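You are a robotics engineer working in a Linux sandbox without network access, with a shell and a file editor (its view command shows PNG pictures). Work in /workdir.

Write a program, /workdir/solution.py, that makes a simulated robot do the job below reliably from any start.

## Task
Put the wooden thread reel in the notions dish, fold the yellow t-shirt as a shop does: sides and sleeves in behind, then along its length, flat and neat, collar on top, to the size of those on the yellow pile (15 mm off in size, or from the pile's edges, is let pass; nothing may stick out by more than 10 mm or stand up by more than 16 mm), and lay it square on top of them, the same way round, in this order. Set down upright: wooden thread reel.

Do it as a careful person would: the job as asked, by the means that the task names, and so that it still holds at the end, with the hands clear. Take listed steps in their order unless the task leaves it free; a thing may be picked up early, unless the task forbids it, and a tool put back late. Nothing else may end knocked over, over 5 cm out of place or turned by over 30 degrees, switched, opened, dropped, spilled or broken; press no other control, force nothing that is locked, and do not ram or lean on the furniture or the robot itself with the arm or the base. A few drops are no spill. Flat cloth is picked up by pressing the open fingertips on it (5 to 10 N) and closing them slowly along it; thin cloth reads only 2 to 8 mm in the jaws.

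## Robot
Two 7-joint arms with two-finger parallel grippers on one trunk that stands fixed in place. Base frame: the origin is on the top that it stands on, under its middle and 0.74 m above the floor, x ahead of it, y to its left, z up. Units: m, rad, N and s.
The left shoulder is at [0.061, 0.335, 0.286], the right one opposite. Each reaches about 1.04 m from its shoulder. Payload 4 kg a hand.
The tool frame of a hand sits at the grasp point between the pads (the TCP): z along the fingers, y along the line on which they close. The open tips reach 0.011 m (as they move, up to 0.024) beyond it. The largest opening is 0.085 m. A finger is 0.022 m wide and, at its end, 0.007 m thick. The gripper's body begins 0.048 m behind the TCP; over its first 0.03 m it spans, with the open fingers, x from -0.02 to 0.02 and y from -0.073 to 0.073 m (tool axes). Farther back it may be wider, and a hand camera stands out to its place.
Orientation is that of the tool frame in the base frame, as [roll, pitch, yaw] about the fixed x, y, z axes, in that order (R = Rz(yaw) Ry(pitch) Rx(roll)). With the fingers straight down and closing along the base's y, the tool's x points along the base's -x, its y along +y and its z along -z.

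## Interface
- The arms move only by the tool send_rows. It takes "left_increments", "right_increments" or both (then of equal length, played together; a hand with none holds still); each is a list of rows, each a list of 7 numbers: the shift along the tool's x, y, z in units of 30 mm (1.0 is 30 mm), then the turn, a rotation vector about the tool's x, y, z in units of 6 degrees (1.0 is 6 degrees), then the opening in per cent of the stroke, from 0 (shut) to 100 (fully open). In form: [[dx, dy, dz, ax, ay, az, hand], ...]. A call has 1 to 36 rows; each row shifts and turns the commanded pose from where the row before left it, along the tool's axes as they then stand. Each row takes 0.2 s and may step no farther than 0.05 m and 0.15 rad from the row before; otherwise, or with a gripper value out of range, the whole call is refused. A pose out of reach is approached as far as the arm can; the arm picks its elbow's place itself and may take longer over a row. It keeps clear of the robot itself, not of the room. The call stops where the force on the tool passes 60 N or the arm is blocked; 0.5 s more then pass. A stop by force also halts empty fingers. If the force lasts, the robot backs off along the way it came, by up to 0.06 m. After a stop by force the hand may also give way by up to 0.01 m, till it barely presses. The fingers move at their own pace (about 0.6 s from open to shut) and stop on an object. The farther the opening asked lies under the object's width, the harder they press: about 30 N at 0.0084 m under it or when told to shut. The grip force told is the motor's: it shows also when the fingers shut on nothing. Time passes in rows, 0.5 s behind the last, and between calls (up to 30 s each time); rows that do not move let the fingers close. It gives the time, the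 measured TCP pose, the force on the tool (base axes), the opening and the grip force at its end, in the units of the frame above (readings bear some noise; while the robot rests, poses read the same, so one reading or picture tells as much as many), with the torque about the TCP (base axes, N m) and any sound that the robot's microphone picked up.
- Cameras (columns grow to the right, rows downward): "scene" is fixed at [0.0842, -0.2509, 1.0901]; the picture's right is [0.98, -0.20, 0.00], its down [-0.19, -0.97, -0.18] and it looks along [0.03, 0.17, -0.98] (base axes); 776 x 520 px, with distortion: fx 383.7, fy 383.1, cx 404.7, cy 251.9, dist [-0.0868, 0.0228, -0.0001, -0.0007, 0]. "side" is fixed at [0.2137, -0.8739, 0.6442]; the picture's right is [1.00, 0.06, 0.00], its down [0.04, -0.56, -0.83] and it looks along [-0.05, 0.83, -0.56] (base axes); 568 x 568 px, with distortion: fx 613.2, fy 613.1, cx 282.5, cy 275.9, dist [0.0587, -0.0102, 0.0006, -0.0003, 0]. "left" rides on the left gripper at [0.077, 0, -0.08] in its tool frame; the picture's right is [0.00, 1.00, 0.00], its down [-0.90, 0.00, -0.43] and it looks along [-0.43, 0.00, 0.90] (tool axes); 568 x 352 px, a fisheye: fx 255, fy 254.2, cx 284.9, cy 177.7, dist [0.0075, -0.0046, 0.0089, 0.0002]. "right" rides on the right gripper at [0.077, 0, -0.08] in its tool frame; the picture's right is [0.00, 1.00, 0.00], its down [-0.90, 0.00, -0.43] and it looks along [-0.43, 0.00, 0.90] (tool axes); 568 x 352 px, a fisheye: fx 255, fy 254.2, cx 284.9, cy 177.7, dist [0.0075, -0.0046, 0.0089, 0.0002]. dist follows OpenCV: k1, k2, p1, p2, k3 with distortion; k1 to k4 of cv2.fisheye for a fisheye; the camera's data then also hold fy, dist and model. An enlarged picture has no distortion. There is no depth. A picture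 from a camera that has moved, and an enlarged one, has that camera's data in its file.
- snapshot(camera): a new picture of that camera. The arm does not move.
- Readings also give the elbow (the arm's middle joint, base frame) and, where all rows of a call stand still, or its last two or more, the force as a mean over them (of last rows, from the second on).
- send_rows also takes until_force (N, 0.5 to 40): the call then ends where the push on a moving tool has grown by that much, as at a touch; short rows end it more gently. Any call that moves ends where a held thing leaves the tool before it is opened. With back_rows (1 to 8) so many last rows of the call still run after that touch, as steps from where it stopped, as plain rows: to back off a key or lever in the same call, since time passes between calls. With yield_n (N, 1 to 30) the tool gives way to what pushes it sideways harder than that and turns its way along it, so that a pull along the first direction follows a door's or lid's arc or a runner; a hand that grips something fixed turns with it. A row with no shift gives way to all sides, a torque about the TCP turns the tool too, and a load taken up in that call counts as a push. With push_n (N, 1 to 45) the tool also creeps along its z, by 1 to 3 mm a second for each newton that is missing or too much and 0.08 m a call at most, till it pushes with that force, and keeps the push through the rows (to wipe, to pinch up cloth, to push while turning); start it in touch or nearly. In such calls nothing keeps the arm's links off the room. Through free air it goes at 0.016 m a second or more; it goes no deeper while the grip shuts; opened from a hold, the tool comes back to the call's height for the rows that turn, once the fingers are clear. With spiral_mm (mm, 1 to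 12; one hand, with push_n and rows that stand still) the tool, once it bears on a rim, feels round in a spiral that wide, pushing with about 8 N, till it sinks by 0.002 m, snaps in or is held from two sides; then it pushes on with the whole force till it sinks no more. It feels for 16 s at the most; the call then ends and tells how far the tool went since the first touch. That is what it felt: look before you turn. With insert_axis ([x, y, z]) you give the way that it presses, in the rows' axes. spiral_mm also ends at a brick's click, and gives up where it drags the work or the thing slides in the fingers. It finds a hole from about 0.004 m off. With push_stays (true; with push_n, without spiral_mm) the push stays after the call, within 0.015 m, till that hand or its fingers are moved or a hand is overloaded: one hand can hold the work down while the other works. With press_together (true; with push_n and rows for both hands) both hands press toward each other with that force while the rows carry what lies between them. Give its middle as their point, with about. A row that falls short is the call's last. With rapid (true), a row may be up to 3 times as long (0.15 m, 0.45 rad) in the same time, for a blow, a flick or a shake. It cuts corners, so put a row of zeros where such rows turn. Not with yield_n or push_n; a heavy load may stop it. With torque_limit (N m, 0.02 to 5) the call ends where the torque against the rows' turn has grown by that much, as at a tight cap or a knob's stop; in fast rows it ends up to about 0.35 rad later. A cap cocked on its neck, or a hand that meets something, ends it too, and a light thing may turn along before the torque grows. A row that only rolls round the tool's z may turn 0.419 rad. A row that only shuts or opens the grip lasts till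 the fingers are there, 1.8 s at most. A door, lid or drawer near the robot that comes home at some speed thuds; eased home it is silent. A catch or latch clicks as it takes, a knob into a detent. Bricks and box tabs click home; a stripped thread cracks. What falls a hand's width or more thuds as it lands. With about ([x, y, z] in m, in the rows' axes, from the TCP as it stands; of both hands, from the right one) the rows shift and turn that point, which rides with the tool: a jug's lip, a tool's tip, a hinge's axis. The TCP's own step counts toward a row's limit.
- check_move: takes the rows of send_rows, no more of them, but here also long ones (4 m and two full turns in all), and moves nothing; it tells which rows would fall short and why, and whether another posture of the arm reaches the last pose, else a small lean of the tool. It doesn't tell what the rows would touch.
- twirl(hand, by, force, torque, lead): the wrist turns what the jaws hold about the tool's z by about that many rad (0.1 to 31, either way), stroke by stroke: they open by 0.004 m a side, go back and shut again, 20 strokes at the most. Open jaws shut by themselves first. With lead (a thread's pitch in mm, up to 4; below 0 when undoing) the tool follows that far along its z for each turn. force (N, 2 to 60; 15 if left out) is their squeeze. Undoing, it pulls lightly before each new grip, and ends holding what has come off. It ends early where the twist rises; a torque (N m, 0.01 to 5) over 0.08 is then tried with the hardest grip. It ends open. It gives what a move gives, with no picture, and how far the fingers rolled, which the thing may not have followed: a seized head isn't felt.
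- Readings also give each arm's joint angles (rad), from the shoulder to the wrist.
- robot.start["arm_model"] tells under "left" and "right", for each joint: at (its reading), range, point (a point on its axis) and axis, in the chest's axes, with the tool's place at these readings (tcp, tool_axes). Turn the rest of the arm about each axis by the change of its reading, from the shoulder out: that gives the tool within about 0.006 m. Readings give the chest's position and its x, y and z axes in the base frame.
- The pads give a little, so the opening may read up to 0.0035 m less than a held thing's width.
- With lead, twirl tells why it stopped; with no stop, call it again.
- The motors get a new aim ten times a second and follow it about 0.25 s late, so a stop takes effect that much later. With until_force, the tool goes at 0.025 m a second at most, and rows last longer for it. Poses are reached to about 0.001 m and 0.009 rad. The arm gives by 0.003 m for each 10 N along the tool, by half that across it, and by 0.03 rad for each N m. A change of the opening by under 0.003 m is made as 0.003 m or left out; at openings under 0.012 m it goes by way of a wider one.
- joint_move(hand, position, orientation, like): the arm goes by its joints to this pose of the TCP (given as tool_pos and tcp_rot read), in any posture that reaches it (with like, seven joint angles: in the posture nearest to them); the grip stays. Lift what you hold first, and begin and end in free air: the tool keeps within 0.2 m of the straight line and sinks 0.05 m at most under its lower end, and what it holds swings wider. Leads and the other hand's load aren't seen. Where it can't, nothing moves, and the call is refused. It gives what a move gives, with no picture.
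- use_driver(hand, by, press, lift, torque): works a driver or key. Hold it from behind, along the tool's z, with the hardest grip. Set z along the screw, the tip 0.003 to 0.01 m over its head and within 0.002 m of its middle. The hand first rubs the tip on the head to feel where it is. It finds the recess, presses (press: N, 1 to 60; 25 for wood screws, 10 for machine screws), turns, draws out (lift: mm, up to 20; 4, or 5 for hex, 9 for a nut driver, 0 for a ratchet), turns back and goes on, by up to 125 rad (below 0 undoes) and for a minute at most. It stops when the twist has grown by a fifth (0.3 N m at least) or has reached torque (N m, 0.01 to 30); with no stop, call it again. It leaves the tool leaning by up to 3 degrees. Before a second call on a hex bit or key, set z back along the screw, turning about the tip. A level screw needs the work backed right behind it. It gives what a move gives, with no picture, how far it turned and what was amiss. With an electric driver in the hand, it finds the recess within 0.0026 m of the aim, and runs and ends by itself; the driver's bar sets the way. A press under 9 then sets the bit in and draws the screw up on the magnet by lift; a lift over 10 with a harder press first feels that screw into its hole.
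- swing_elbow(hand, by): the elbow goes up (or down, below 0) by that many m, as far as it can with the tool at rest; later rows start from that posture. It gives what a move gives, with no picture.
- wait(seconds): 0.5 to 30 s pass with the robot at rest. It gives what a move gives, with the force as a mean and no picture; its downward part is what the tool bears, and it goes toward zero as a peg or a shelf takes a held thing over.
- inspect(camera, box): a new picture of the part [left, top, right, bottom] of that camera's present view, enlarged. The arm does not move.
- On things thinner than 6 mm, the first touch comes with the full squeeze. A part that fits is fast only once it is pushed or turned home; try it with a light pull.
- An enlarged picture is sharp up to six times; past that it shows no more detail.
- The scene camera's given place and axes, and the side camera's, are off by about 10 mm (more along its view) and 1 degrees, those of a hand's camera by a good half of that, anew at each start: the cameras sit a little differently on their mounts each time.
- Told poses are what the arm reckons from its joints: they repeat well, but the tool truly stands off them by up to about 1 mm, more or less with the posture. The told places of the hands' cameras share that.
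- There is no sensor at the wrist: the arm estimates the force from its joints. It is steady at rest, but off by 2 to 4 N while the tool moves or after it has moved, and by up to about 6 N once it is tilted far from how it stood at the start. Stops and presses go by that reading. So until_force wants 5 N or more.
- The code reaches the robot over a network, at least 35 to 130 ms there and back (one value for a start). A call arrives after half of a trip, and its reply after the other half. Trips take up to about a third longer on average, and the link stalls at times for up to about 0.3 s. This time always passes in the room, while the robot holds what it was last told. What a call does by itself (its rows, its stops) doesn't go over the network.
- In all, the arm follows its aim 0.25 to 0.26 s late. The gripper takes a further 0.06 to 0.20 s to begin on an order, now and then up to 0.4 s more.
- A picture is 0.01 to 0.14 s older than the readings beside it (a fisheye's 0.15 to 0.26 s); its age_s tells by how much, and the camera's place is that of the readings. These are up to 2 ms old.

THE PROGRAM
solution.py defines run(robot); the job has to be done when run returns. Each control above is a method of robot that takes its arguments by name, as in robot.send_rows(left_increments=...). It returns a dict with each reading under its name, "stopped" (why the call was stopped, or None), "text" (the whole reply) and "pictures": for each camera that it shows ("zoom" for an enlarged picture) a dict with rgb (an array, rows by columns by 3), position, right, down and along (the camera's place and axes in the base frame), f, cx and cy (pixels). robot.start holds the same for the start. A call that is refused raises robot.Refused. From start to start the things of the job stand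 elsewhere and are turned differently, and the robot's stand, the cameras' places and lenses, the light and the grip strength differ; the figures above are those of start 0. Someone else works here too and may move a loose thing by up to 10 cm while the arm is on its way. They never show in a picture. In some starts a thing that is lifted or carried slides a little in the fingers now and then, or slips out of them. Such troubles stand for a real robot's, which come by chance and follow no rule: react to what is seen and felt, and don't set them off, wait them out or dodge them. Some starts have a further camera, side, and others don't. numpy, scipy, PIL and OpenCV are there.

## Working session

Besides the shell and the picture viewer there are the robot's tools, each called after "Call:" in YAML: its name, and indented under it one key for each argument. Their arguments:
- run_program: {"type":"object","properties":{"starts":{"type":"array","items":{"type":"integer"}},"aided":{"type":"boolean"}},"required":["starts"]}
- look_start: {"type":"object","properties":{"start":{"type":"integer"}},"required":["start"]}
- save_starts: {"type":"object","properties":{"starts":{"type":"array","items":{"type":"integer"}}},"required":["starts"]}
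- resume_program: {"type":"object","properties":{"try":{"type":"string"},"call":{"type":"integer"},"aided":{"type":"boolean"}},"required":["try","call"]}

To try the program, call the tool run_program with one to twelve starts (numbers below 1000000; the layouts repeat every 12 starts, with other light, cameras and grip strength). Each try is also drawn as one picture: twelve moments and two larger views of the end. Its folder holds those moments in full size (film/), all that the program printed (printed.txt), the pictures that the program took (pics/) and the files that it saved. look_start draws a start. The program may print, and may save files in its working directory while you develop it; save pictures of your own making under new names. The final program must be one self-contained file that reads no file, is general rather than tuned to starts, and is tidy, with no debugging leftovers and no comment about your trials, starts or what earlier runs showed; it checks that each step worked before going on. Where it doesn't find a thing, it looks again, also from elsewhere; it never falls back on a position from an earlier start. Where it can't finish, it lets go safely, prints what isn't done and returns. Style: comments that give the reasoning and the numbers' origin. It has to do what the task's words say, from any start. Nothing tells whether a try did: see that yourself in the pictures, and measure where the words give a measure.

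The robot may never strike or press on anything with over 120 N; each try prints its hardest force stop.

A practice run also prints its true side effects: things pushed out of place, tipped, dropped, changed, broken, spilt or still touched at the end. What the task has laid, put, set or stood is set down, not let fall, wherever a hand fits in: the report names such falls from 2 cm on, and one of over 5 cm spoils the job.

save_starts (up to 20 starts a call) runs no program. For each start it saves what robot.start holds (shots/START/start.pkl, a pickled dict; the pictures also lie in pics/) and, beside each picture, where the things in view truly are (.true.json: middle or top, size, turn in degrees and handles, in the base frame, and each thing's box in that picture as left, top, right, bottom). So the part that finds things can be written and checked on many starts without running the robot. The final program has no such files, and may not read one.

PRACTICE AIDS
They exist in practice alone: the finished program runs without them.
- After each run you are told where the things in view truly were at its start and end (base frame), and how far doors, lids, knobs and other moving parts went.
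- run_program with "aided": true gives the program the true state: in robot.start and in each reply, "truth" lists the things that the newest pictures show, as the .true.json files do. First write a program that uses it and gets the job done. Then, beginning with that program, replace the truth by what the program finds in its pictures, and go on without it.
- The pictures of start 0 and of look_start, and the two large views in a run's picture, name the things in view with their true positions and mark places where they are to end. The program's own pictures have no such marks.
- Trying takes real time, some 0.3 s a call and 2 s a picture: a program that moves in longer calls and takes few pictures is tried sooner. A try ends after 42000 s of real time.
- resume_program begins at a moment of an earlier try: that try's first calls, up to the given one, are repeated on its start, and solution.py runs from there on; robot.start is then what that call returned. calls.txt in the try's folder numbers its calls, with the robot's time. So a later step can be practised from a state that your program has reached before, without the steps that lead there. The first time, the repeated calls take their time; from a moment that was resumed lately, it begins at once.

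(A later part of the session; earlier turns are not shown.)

View /workdir/pics/a.png

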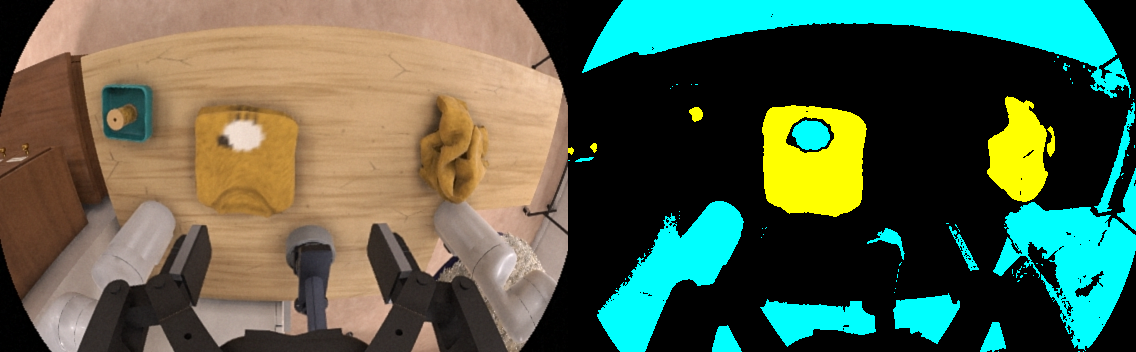

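```bash
cd /workdir; ls; wc -l src/*.py solution.py
```

```text
__pycache__
dev
pics
runs
shots
solution.py
src
start0
    63 src/a_head.py
   205 src/b_motion.py
   171 src/c_vision.py
   109 src/d_shirt.py
   200 src/e_scene.py
   170 src/f_reel.py
   679 src/g_fold.py
    86 src/h_job.py
    48 src/z_log.py
  1638 solution.py
  3369 total
```

```bash
cd /workdir; cat src/e_scene.py
```

```text
# --------------------------------------------------------------------------------------------
# The things on the table
# --------------------------------------------------------------------------------------------

TABLE_LOW, TABLE_HIGH = (-0.05, -0.66), (0.415, 0.43)       # the part of the top that is searched
REEL_RADIUS, REEL_HEIGHT = 0.018, 0.05
THREAD_RADIUS, THREAD_LENGTH = 0.016, 0.04      # the yellow part, between the two wooden discs
DISH_WIDTH, DISH_RIM, DISH_FLOOR = 0.10, 0.028, 0.004


class Pile:
    """The top shirt of the pile: its middle, the way from its fold to its collar, and its size."""
    WIDTH, LENGTH, TOP = 0.18, 0.199, 0.041
    PRINT = np.array([0.002, -0.0604])      # where the white print sits on it, across and up

    def __init__(self, middle, to_collar):
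        self.middle, self.up = np.array(middle, float), unit(to_collar)
        self.across = -left_of(self.up)

    def place(self, own):
        return self.middle + np.asarray(own, float) @ np.array([self.across, self.up])

    def own(self, points):
        return (points - self.middle) @ np.array([self.across, self.up]).T

    def rim(self, margin=0.0):
        corners = self.place(np.array([(1, 1), (-1, 1), (-1, -1), (1, -1)]) * [self.WIDTH / 2 + margin, self.LENGTH / 2 + margin])
        return np.linspace(corners, np.roll(corners, -1, 0), 20, endpoint=False).reshape(-1, 2)

    def box(self, margin):
        return np.array([at(p, z) for p in self.rim(margin) for z in (0, self.TOP)])


def garments(picture):
    """The pixels that show yellow cloth, with its print, and those of the print's white alone."""
    tint = yellowness(picture.rgb)
    level = cloth_level(Plan(picture, TABLE_LOW, TABLE_HIGH, 0.02, 0.003))
    yellow = cv2.morphologyEx((tint > level).astype(np.uint8), cv2.MORPH_OPEN, disc(1)) > 0
    white = (tint < 0.35 * level) & (picture.rgb.min(2) > 0.6 * np.median(picture.rgb[yellow][:, 0])) if yellow.any() else yellow
    return yellow, white


def spot_pile(picture):
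    """The pile, roughly: a white print with a yellow rectangle of the right size about it."""
    yellow, white = garments(picture)
    plan = Plan(picture, TABLE_LOW, TABLE_HIGH, Pile.TOP, 0.002)
    yellow, white = (plan.warp(m.astype(np.uint8) * 255) > 127 for m in (yellow, white))
    cloth = (yellow | white).astype(np.float32)
    best = 0.0, None
    for blob in blobs(white, 0.001 / plan.res ** 2, 0.004 / plan.res ** 2):
        for angle in np.radians(np.arange(0, 360, 3)):
            pile = Pile(plan.points(blob).mean(0), ray(angle))
            pile.middle = pile.place(-Pile.PRINT)
            inside, around = (plan.sample(m, pile.rim(margin)).mean() for m, margin in ((cloth, -0.022), (yellow, 0.012)))
            if inside > 0.85 and inside - 0.5 * around > best[0]:
                best = inside - 0.5 * around, pile
    return best[1] if best[0] > 0.7 else None


def measure_pile(pictures, rough):
    """The pile's top shirt. What is cloth in all pictures at that shirt's level gives its sides
    without the shirt beneath, and so its turn; its edges are rounded, so the print gives its place."""
    prints, common = [], True
    for picture in pictures:
        yellow, white = garments(picture)
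        plan = Plan(picture, rough.middle - 0.16, rough.middle + 0.16, Pile.TOP - 0.001, 0.001)
        near = np.hypot(*(np.dstack([plan.x, plan.y]) - rough.place(Pile.PRINT)).T).T < 0.05
        white = largest((plan.warp(white.astype(np.uint8) * 255) > 127) & near)
        if white.sum() < 800:
            return None
        prints.append(plan.points(white).mean(0))
        plan = Plan(picture, rough.middle - 0.16, rough.middle + 0.16, Pile.TOP - 0.010, 0.001)
        common = common & (plan.warp(yellow.astype(np.uint8) * 255) > 127)
    cloth, pile = plan.points(largest(common)), rough
    for _ in range(3):
        own, heights = pile.own(cloth), np.arange(-0.07, 0.061, 0.005)
        rows = [own[(np.abs(own[:, 1] - h) < 0.0025) & (np.abs(own[:, 0]) < 0.11), 0] for h in heights]
        if min(map(len, rows)) < 100:
            return None
        slopes, offsets = np.polyfit(heights, [(row.min(), row.max()) for row in rows], 1)
        own_sides = np.abs(offsets) < np.abs(offsets).min() + 0.012      # a shifted shirt beneath widens one side
        pile = Pile(np.mean(prints, 0), pile.up + slopes[own_sides].mean() * pile.across)
        pile.middle = pile.place(-Pile.PRINT)
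    LOG.w('sides', offsets, slopes)  #DEV
    return pile if abs(np.abs(offsets[own_sides]).mean() - Pile.WIDTH / 2) < 0.008 else None


def find_dish(picture):
    """The middle of the teal dish, if all of it is in view."""
    plan = Plan(picture, TABLE_LOW, np.add(TABLE_HIGH, 0.04), DISH_RIM * 0.7, 0.0015)
    smooth = blurred(plan.rgb, 0.7)
    teal = (smooth[..., 1] > 1.15 * smooth[..., 0] + 3) & (smooth[..., 2] > 1.1 * smooth[..., 0] + 3)
    points = plan.points(largest(cv2.morphologyEx(teal.astype(np.uint8), cv2.MORPH_OPEN, disc(1))))
    if len(points) < 1000:
        return None
    middle, size, _ = cv2.minAreaRect(points.astype(np.float32))
    return np.array(middle, float) if 0.9 * DISH_WIDTH < min(size) and max(size) < 1.35 * DISH_WIDTH else None


def find_reel(picture, floor=0.0):
    """Where the reel stands upright: a dark hole in an even wooden disc at the reel's height,
    with yellow thread under it on the side toward the camera. It wants a slanting view."""
    tint, level = yellowness(picture.rgb), cloth_level(Plan(picture, TABLE_LOW, TABLE_HIGH, 0.02, 0.003))
    plan = Plan(picture, TABLE_LOW, TABLE_HIGH, floor + REEL_HEIGHT, 0.001)
    light, top_tint = np.log(plan.rgb.mean(2) + 5), plan.warp(tint)
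    hole = blurred(light, 7) - blurred(light, 2)
    peaks = (hole == cv2.dilate(hole, disc(6))) & (hole > 0.06) & (blurred(top_tint, 7) > 0.15)
    circle = ray(np.linspace(0, 2 * np.pi, 24, endpoint=False)).T

    def yellow(points):
        return (cv2.remap(tint, picture.project(points).astype(np.float32)[None], None, cv2.INTER_LINEAR) > level).mean()

    best = 0.0, None
    for point, depth in zip(plan.points(peaks), hole[peaks]):
        ring, toward = point + 0.011 * circle, unit(picture.place[:2] - point)
        even = plan.sample(light, ring).std() < 0.08 and 0.15 < np.median(plan.sample(top_tint, ring)) < level
        thread = [at(point + 0.014 * toward + 0.006 * s * left_of(toward), floor + z) for s in (-1, 0, 1) for z in (0.012, 0.02, 0.028)]
        beside = [at(point + 0.026 * s * left_of(toward), floor + z) for s in (-1, 1) for z in (0.012, 0.028)]
        before = [at(point + d * toward, floor) for d in (0.026, 0.032, 0.038)]     # a shirt's corner goes on there
        if even and yellow(thread) > 0.5 and max(yellow(beside), yellow(before)) < 0.3 and depth > best[0]:
            best = depth, point
    return best[1]


def thread_shape(picture, middle, axis):
    """The pixels in which the thread of a reel shows: the disc nearer to the camera hides a part."""
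    axis = axis * np.sign(axis @ (picture.place - middle))
    side = unit(np.cross(axis, picture.place - middle))
    circle = ray(np.linspace(0, 2 * np.pi, 24, endpoint=False)).T @ np.array([side, np.cross(axis, side)])
    shape = np.zeros(picture.rgb.shape[:2], np.uint8)
    for value, radius, ends in ((1, THREAD_RADIUS, (-THREAD_LENGTH, THREAD_LENGTH)), (0, REEL_RADIUS, (THREAD_LENGTH, REEL_HEIGHT))):
        pixels = picture.project(np.vstack([middle + end / 2 * axis + radius * circle for end in ends]))
        cv2.fillConvexPoly(shape, cv2.convexHull(np.round(pixels * 16).astype(np.int32)), value, shift=4)
    return shape > 0


def find_fallen_reel(picture):
    """The middle and the axis' bearing of a reel that lies on its side: a patch of yellow that
    has the shape of its thread, and is not matched as well by a standing reel."""
    def fit(patch, axis, z):
        seen = middle = picture.on_level(np.argwhere(patch).mean(0)[::-1], z)[0]
        shape = thread_shape(picture, at(middle, z), axis)
        if shape.any():
            middle = 2 * seen - picture.on_level(np.argwhere(shape).mean(0)[::-1], z)[0]
            shape = thread_shape(picture, at(middle, z), axis)
        return (shape & patch).sum() / (shape | patch).sum(), middle

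    for patch in blobs(garments(picture)[0], 120, 8000):
        standing, place = fit(patch, UP, REEL_HEIGHT / 2)
        if standing > 0.25 and (place > TABLE_LOW).all() and (place < TABLE_HIGH).all():
            angles = np.radians(np.arange(0, 180, 4))
            fits = [fit(patch, at(ray(angle), 0), REEL_RADIUS) for angle in angles]
            best = int(np.argmax([match for match, _ in fits]))
            LOG.w('fallen', place.round(3), round(standing, 2), round(fits[best][0], 2), fits[best][1].round(3), round(np.degrees(angles[best])))  #DEV
            if fits[best][0] > max(0.78, standing + 0.05):
                return fits[best][1], angles[best]
    return None


class Eyes:
    """The hands' cameras."""

    def __init__(self, robot, arms):
        self.robot, self.arms = robot, arms
        self.seats = {hand: np.zeros(6) for hand in (arms.left, arms.right)}

    def take(self, hand):
        """A picture is up to 0.26 s older than the pose told with it, so the arm has to stand still."""
        self.robot.wait(seconds=0.6)
        reply = self.robot.snapshot(camera=hand.name)
        LOG.seen(reply)  #DEV
        return Picture(reply["pictures"][hand.name], self.seats[hand])

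    def aim(self, target, heading, distance=0.33, slant=0.25):
        """The aim from which a hand's camera looks at a point, between picture's middle and fingers."""
        level = at(ray(heading), 0)
        x, z = np.cos(slant) * level - np.sin(slant) * UP, -np.sin(slant) * level - np.cos(slant) * UP
        camera = target - distance * unit(z - 0.17 * x)
        return Aim(camera - 0.077 * x + (0.08 + TIPS) * z, heading, STROKE, -slant * ray(heading))

    def tour(self, hand, aims):
        pictures = []
        for aim in aims:
            self.arms.go({hand: aim})
            pictures.append(self.take(hand))
        return pictures

    def circle(self, hand, pile):
        """Pictures of the pile from three sides, two of them from straight over the corners of its
        fold. A camera stands 0.134 m aside from the point that it looks at."""
        targets = [pile.place((u, -0.105)) - 0.134 * ray(heading) for u, heading in ((-0.1, -0.45), (0.1, 0.8))]
        return self.tour(hand, [self.aim(at(target, Pile.TOP), heading)
                                for target, heading in zip(targets + [pile.middle], (-0.45, 0.8, 2.0))])

    def calibrate(self, hand, pictures):
        """Find the camera's seat from these pictures, and give them back corrected."""
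        self.seats[hand] = find_seat([picture.data for picture in pictures])
        return [Picture(picture.data, self.seats[hand]) for picture in pictures]
```

```bash
cd /workdir; cat src/g_fold.py | sed -n 1,345p
```

```text
# --------------------------------------------------------------------------------------------
# Handling the shirt
# --------------------------------------------------------------------------------------------

FRONT = 0.415           # the table's front edge; the right half of the table is free up to there
NEAR_LINE = 0.125       # cloth is drawn up to here: the right arm's foot reaches to x = 0.106
# The first crease runs this far from the shirt's middle, at the shoulder and at the hem, and the
# second leaves the strip this wide, at the armpit and at the hem. Both lie under the pile's
# measure, most of all at the hem, since the flaps give a little when the folded shirt is carried.
CREASE_TOP, CREASE_HEM = 0.085, 0.079
WIDTH_ARMPIT, WIDTH_HEM = 0.169, 0.153
# The lengths and widths between which the shirt has to lie with its sides folded in, and fully folded.
STRIP_SIZE, PACKET_SIZE = ((0.36, 0.40), (0.142, 0.19)), ((0.178, 0.222), (0.155, 0.198))
HEM_BEYOND = 0.009      # the hem is laid this far beyond the collar: the pinch at the fold draws it back
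SPLAY = 0.2             # two hands side by side lean apart by this much each (rad)
JAW, BITE = 0.038, 0.022    # a pinch that takes in 30 mm of an edge or more leaves it curled
HEM_JAW, HEM_BITE = 0.032, 0.025    # the jaws meet 9 mm inside the hem, so they take the layer under the flap too
FOLD_BITE = 0.031       # at the fold the pinch has to reach the flaps inside, or the sleeves swing down
TABLE_END = -0.64       # a trail ends here, 0.03 m short of the table's right end
LETTING_GO = -0.55      # a bundle is let go no nearer to that end, or it may roll off
LEFT_WAITS = Aim((0.42, 0.20, 0.26), 0.0, STROKE, UPRIGHT)
LEFT_ASIDE = Aim((0.42, 0.38, 0.28), 0.0, STROKE, UPRIGHT)       # leaves the room over the pile free
RIGHT_LOOKS = Aim((0.30, -0.31, 0.34), 0.0, STROKE, UPRIGHT)
ROUNDS = 60             # looks at the loose shirt; from a heap to a strip takes about six
FIRM = 0.0018           # jaws that read less hold one flat layer, which slides out under a pull
FIRM_HEM, FIRM_FOLD = 0.0022, 0.0038    # what they read at least with all layers of the hem, and of the fold


class View:
    """The loose shirt as a hand's camera sees it on the table."""

    def __init__(self, picture, pile, z=0.005, res=0.002, below=0.26):
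        self.plan = plan = Plan(picture, (-0.10, -0.70), (0.52, below), z, res)
        tint = yellowness(picture.rgb)
        level = cloth_level(plan)
        mask = (tint > level).astype(np.uint8)
        cv2.fillConvexPoly(mask, cv2.convexHull(np.round(picture.project(pile.box(0.012))).astype(np.int32)), 0)
        mask = largest(cv2.morphologyEx((plan.warp(mask * 255) > 127).astype(np.uint8), cv2.MORPH_OPEN, disc(1)))
        # The white print on the chest belongs to the shirt, also where it lies at an edge.
        white = (plan.warp(tint) < 0.3 * level) & (plan.rgb.min(2) > 110) & (plan.x < FRONT)
        white &= cv2.morphologyEx(mask.astype(np.uint8), cv2.MORPH_CLOSE, disc(int(0.045 / res))) > 0
        white = largest(white)
        self.print_area = white.sum() * res ** 2
        if self.print_area > 2e-4:
            mask |= cv2.morphologyEx((mask | white).astype(np.uint8), cv2.MORPH_CLOSE, disc(int(0.008 / res))) > 0
        self.mask = filled(mask)
        self.cloth = plan.points(self.mask)
        rim = self.mask & (cv2.erode(self.mask.astype(np.uint8), disc(1)) == 0)
        self.outline = plan.points(rim & (plan.x < FRONT))[::3]
        self.area = self.mask.sum() * res ** 2

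    def overlap(self, outside):
        """How well a shape matches the cloth on the table (common area over joint area)."""
        points = np.column_stack([self.plan.x[::3, ::3].ravel(), self.plan.y[::3, ::3].ravel()])
        on_table = points[:, 0] < FRONT
        shape, seen = (outside(points) < 0) & on_table, self.mask[::3, ::3].ravel() & on_table
        return (shape & seen).sum() / max((shape | seen).sum(), 1)

    def miss(self, points):
        """How far these points lie from the cloth's outline, at the most."""
        return np.linalg.norm(self.outline - np.reshape(points, (-1, 1, 2)), axis=-1).min(1).max()

    def edge(self, point, out, width=0.006):
        """Where the cloth ends on the line through a point."""
        line = self.cloth[np.abs((self.cloth - point) @ left_of(out)) < width]
        if not len(line):
            raise Mishap("no cloth lies where an edge was expected")
        return point + out * ((line - point) @ out).max()

    def tip(self, way, near=None):
        """The cloth's farthest point along a way (near a place, if given), and how it points."""
        cloth = self.cloth if near is None else self.cloth[np.linalg.norm(self.cloth - near, axis=1) < 0.04]
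        cloth = cloth[cloth[:, 0] < FRONT]
        if not len(cloth):
            raise Mishap("no cloth lies where a corner was expected")
        return self.pointing(cloth[(cloth @ way).argmax()])

    def pointing(self, end):
        return end, unit(end - self.cloth[np.linalg.norm(self.cloth - end, axis=1) < 0.045].mean(0))


class Outline:
    """The frame of a folded shirt: its middle line, found half way between its sides."""

    def __init__(self, view, up, turn=True):
        if view.area < 0.003:
            raise Mishap("the shirt is not where it was folded")
        self.view, self.up, self.middle = view, up, view.cloth.mean(0)
        for _ in range(3):
            self.across = -left_of(self.up)
            self.bottom, self.top = np.percentile((view.cloth - self.middle) @ self.up, (0.1, 99.9))
            if turn:
                heights = np.linspace(self.bottom + 0.04, self.top - 0.025, 12)
                middles = np.array([self.side(1, h) + self.side(-1, h) for h in heights]) / 2
                self.middle, self.up = middles.mean(0), unit(np.polyfit(heights, middles, 1)[0])
        self.across = -left_of(self.up)
        self.bottom, self.top = np.percentile((view.cloth - self.middle) @ self.up, (0.1, 99.9))

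    def own(self, points):
        return (points - self.middle) @ np.array([self.across, self.up]).T

    def side(self, sign, height):
        return self.view.edge(self.middle + height * self.up, sign * self.across)

    def width(self, height):
        return float((self.side(1, height) - self.side(-1, height)) @ self.across)

    def check(self, lengths, widths):
        """It has to lie face down and along the table, at the size that it should have by now."""
        found = [self.width(h) for h in np.linspace(self.bottom + 0.045, self.top - 0.025, 10)]
        LOG.w('size', round(self.top - self.bottom, 3), np.round(found, 3), self.view.print_area, round(np.degrees(bearing(self.up))))  #DEV
        if not (lengths[0] < self.top - self.bottom < lengths[1] and widths[0] < min(found) and max(found) < widths[1]
                and self.view.print_area < 2e-4 and self.up[1] > 0.9):
            raise Mishap("a fold has not come out to size")


class Stack:
    """The shirt as it lies on the pile, from pictures of several sides, in the pile's frame."""

    def __init__(self, pictures, pile):
        low, high, res = pile.middle - 0.19, pile.middle + 0.19, 0.0015
        plans = [Plan(picture, low, high, Pile.TOP + 0.01, res) for picture in pictures]
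        own = pile.own(np.dstack([plans[0].x, plans[0].y]))
        masks = [[plan.warp(m.astype(np.uint8) * 255) > 127 for m in garments(plan.picture)] for plan in plans]
        # What is cloth in all pictures at the level of the shirt's edges gives its outline.
        cloth = own[largest(np.all([yellow for yellow, _ in masks], 0))]
        half = np.array([Pile.WIDTH, Pile.LENGTH]) / 2
        self.overhang = np.concatenate([np.percentile(s * cloth, 99.9, 0) - half for s in (1, -1)]) if len(cloth) else np.ones(4)
        # Seen from straight over an edge, cloth that hangs down there shows how far it truly sticks out.
        cameras, outlines = pile.own(np.array([p.place[:2] for p in pictures])), [own[largest(yellow)] for yellow, _ in masks]
        self.beyond = np.array([np.percentile(s * outlines[np.abs(s * cameras[:, i] - 0.1).argmin()][:, i], 99.9) - half[i]
                                for s in (1, -1) for i in (0, 1)]) if len(cloth) else np.ones(4)
        white = own[largest(np.all([white for _, white in masks], 0) & (np.abs(own) < half).all(-1))]
        self.print = white.mean(0) if len(white) * res ** 2 > 5e-4 else None
        heights, sure = relief(pictures, low, high, np.arange(0.03, 0.105, 0.003), res)
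        sure &= (np.abs(own) < half - 0.008).all(-1)
        for picture in pictures:        # a height at which any picture shows no yellow is a false match
            where = picture.project(np.dstack([plans[0].x, plans[0].y, heights])).astype(np.float32)
            sure &= cv2.remap(cv2.erode(garments(picture)[0].astype(np.uint8), disc(2)), where, None, cv2.INTER_NEAREST) > 0
        self.places, self.heights = own[sure], heights[sure]
        self.median, self.top = np.percentile(self.heights, (50, 99.7)) if sure.any() else (0.0, 1.0)

    def peaks(self, level):
        """Up to four spots that stand over a level, drawn in so that both fingertips land on the shirt."""
        spots, left = [], self.heights > level
        while left.sum() > 30 and len(spots) < 4:
            peak = self.places[left][self.heights[left].argmax()]
            spots.append(np.clip(peak, (-0.06, -0.078), (0.06, 0.078)))
            left &= np.linalg.norm(self.places - peak, axis=1) > 0.035
        return spots

    def neat(self, bare):
        """The task's limits: 10 mm over an edge (a picture shows 1 to 3 mm more), 15 mm in size, and
        16 mm over a folded shirt's thickness of 20 mm. The print shows that it lies face up, the
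        right way round, and with its collar neither drawn back nor hanging over. What the bare pile
        showed beyond its top shirt does not count."""
        wider, longer = self.overhang[:2] + self.overhang[2:]
        return (self.print is not None and (np.abs(self.print - (-0.013, -0.0505)) < (0.022, 0.0155)).all()
                and (self.beyond < np.maximum(bare.beyond + 0.002, 0.0115)).all() and max(abs(wider), longer) < 0.013
                and Pile.TOP + 0.008 < self.median and self.top < Pile.TOP + 0.035)


class Tailor:
    """Spreads the shirt, folds it and lays it on the pile."""

    def __init__(self, arms, eyes, pile):
        self.arms, self.eyes, self.pile = arms, eyes, pile
        self.left, self.right = arms.left, arms.right
        self.held = []      # the places where the cloth was last held
        self.rounds = 0

    # ---- small steps

    def holds(self, hand):
        """Empty jaws read 0, one layer of cloth reads about 1 mm."""
        return hand.aim.gap == 0 and self.arms.gap(hand) > 0.0005

    def carry(self, *legs, **options):
        self.arms.must(*legs, **options)
        if not all(self.holds(h) for h in (self.left, self.right) if h in legs[-1]):
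            raise Mishap("the cloth is no longer in the fingers")

    def grip(self, hand, point, out, heading=None):
        """A level pinch about a point, with the jaws closing along `out`."""
        if heading is None:
            heading = hand.heading_for(at(point, 0), bearing(out))
        return hand.level_grip(at(point, 0), heading)

    def pinch(self, aims, inward, gap=JAW, floor=0.0, firm=FIRM):
        """Press the open fingertips on the cloth and close them slowly. The arm gives 0.3 mm for
        each newton, so an order 1.5 mm under the surface presses with 5 to 10 N. A hand that gets
        no firm hold tries again a little farther inward."""
        def low(aim, above, opening, aside=0.0):
            along, across = (abs(aim.lean @ ray(aim.heading + turn)) for turn in (0, np.pi / 2))
            corner = 0.011 * np.sin(along) + (opening / 2 + 0.007) * np.sin(across)    # fingers are 22 x 7 mm
            return at(aim.pos[:2] + aside * ray(aim.heading),
                      floor + above + (tip_reach(opening) - TIPS) * np.cos(np.linalg.norm(aim.lean)) + corner)

        self.held = [a.pos[:2] for a in aims.values()]
        approach = [{h: Aim(low(a, 0.075, gap), a.heading, gap, a.lean) for h, a in aims.items()}]
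        for _ in range(3):
            self.arms.must(*approach, {h: Aim(low(a, 0.025, gap)) for h, a in aims.items()},
                           {**{h: Aim(low(a, -0.0015, gap)) for h, a in aims.items()}, "speed": 0.05}, checked=True)
            # The rows sway by a millimetre, since a row that only shuts the grip lasts up to 1.8 s.
            self.arms.must(*[{h: Aim(low(a, -0.0015, gap * f, aside), gap=gap * f) for h, a in aims.items()}
                             for f, aside in ((0.8, 0.0013), (0.6, 0), (0.4, -0.0013), (0.2, 0), (0, 0.0013), (0, 0))])
            self.tighten(list(aims))
            aims = {h: Aim(a.pos + at(inward[h] * 0.005, 0), a.heading, None, a.lean) for h, a in aims.items() if self.arms.gap(h) < firm}
            if not aims:
                return
            LOG.w('REPINCH', [self.arms.gap(h) for h in aims])  #DEV
            approach = [{**{h: Aim(h.aim.pos + 0.003 * UP, gap=gap) for h in aims}, "time": 0.6}]
        raise Mishap("the fingers get no firm hold of the cloth")

    def tighten(self, hands):
        """Thick cloth gives way after the first touch and leaves the grip slack, and under 7 N it
        slides out. An order just under the cloth's width, and a new one to shut, take that up."""
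        for order in (0.0034, 0.0034, 0.001):
            slack = [h for h in hands if self.arms.reply[h.name + "_grasp_force"] < 10 and self.arms.gap(h) > 0.004]
            if slack:
                was = [(self.arms.gap(h), self.arms.reply[h.name + "_grasp_force"]) for h in slack]  #DEV
                self.arms.must(*[{h: Aim(h.aim.pos + at(aside * ray(h.aim.heading), 0), gap=gap) for h in slack}
                                 for gap, aside in ((order, 0.0013), (order, 0), (0, -0.0013), (0, 0))])
                LOG.w('TIGHT', order, was, [(self.arms.gap(h), self.arms.reply[h.name + "_grasp_force"]) for h in slack])  #DEV

    def release(self, ways, sweep, opening=0.026):
        """Open a little and slide off along the cloth's way, which strokes the pinched edge flat."""
        self.held = [h.aim.pos[:2] for h in ways]
        self.arms.must({**{h: Aim(h.aim.pos + at(w * 0.004, 0), gap=opening) for h, w in ways.items()}, "time": 0.6},
                       {**{h: Aim(h.aim.pos + at(w * sweep, 0)) for h, w in ways.items()}, "speed": 0.08},
                       {h: Aim(h.aim.pos + at(w * sweep, 0.06)) for h, w in ways.items()})

    def look(self, z=0.005, res=0.002):
        """Both hands go clear, and the right one looks down on the working place."""
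        self.arms.go({h: Aim(at(h.aim.pos, max(0.12, h.aim.pos[2]))) for h in (self.left, self.right)},
                     {self.left: LEFT_WAITS, self.right: RIGHT_LOOKS})
        self.arms.settle(self.left)
        self.arms.settle(self.right)
        view = View(self.eyes.take(self.right), self.pile, z, res)
        LOG.view(view)  #DEV
        return view

    def clear_of_pile(self, low_x, high_x):
        """The y up to which the table is free between two x."""
        rim = self.pile.rim(0.008)
        return rim[(rim[:, 0] > low_x) & (rim[:, 0] < high_x), 1].min(initial=0.03)

    # ---- spreading

    def outermost(self, view):
        """The tip that lies farthest from where the cloth was last held. Offsets along x count half
        as much again, which finds a corner of a blunt end: held by its middle line, the shirt
        would close like a book."""
        cloth = view.cloth[(view.cloth[:, 0] < FRONT - 0.005) & (np.linalg.norm(view.cloth - self.right.shoulder[:2], axis=1) > 0.14)]
        if not len(cloth):
            raise Mishap("no cloth lies within reach")
        held = self.held or [cloth.mean(0)]
        along, off = unit(held[-1] - held[0]), cloth - held[0]
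        off -= np.clip(off @ along, 0, (held[-1] - held[0]) @ along)[:, None] * along
        return view.pointing(cloth[np.linalg.norm(off * (1.5, 1), axis=1).argmax()])

    def hem_corner(self, view, lie):
        """A corner of the hem that shows as a tip of the outline, or None."""
        for side in sorted((1, -1), key=lambda s: view.miss(lie.place([(0.137 * s, -0.39)]))):
            corner, out = lie.pointer((0.137 * side, -0.39), (0.7 * side, -0.7))
            if view.miss(corner) < 0.05 and corner[0] < FRONT:
                end, out = view.tip(out, view.outline[np.linalg.norm(view.outline - corner, axis=1).argmin()])
                if ((view.cloth - end) @ out).max() < 0.01:
                    return end, out
        return None

    def pinch_tips(self, tips):
        aims = {h: self.grip(h, end - 0.016 * out, left_of(out)) for h, (end, out) in tips.items()}
        LOG.mark(LOG.last, aims, LOG.lie)  #DEV
        self.pinch(aims, {h: -out for h, (_, out) in tips.items()}, 0.045)

    def trail(self, start=-0.05, end=TABLE_END):
        """Let the shirt hang from the right hand and draw it out along the table, faster than the
        hand sinks. Its lowest point ends farthest from the hand: a corner of the hem or a sleeve."""
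        right, way = self.right, np.sign(end - start)
        self.carry({right: Aim(at(right.aim.pos, max(right.aim.pos[2], 0.12)))},
                   {right: Aim((0.31, start + 0.11 * way, 0.42), 0.0, None, UPRIGHT)}, {right: Aim((0.31, start, 0.52))},
                   {right: Aim(), "time": 0.4})
        self.carry({right: Aim((0.31, start + 0.17 * way, 0.42))}, {right: Aim((0.31, end, 0.06))})
        self.held = [right.aim.pos[:2]]

    def let_go(self, hand):
        self.held = [hand.aim.pos[:2]]
        self.arms.go({hand: Aim(hand.aim.pos - 0.04 * UP)}, {hand: Aim(gap=0.04), "time": 0.4},
                     {hand: Aim(hand.aim.pos + 0.03 * UP, gap=0.06), "time": 0.4})

    def lay_from_tip(self, tip):
        """Trail the shirt from a tip, take the far end with the left hand, and lay it across."""
        left = self.left
        self.pinch_tips({self.right: tip})
        self.trail()
        LOG.step('across')  #DEV
        self.arms.must({left: Aim((0.31, -0.14, 0.28), 0.0, STROKE, UPRIGHT)})
        view = View(self.eyes.take(left), self.pile)
        LOG.view(view)  #DEV
        self.pinch_tips({left: self.outermost(view)})
        self.lay_across()

    def lay_from_hem(self, tip):
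        """Trail the shirt the other way, so that this tip, taken for a corner of the hem, passes to
        the left hand. The far end is then the opposite shoulder or sleeve."""
        right = self.right
        self.pinch_tips({right: tip})
        self.trail(TABLE_END + 0.03, min(self.clear_of_pile(0.22, FRONT) - 0.05, -0.08))
        self.let_go(right)
        LOG.step('across')  #DEV
        view = self.look()
        self.pinch_tips({self.left: view.tip(Y_AXIS), right: self.outermost(view)})
        self.lay_across()

    def lay_across(self):
        """Held by two opposite corners, the shirt hangs in two flat halves, and is laid so, folded
        along its diagonal. A light pull measures the span and draws out tangles."""
        left, right = self.left, self.right
        span = np.linalg.norm((left.aim.pos - right.aim.pos)[:2])

        def both(x, z, span, skew=0.0):
            return {left: Aim((x + skew, -0.13, z), -np.pi / 2, None, UPRIGHT),
                    right: Aim((x - skew, -0.13 - span, z), -np.pi / 2, None, UPRIGHT)}

        self.carry(both(0.40, 0.25, span - 0.02), both(0.47, 0.28, span - 0.02))
        self.arms.go(both(0.47, 0.28, 0.50), until_force=5)
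        span = np.linalg.norm(left.aim.pos - right.aim.pos) - 0.02
        LOG.w('span', span)  #DEV
        x = np.interp(span, (0.26, 0.34), (0.185, 0.135))        # a short span ends before the right arm's foot
        self.carry(both(0.47, 0.12, span), {**both(x, 0.03, span, 0.03), "speed": 0.2}, checked=True)
        self.release({left: -X_AXIS, right: -X_AXIS}, 0.012, 0.035)

    def lay_by_hem(self, view, lie):
        """Laid by both sleeves, the shirt lies flat with its hem outward. Hung by that hem it falls
        quite open; it is then turned, and laid along the table from the collar on."""
        left, right = self.left, self.right
        side = np.sign(lie.across[1])
        tips = {h: view.tip(unit(s * lie.across - lie.up), lie.spread((0.137 * s, -0.39))) for h, s in ((left, side), (right, -side))}
        # These headings leave the wrists room for the turn.
        headings = {left: bearing(tips[left][1]), right: min(bearing(-tips[right][1]), 1.85)}
        aims = {h: self.grip(h, end - 0.016 * out, None, headings[h]) for h, (end, out) in tips.items()}
        LOG.mark(view, aims, lie)  #DEV
```

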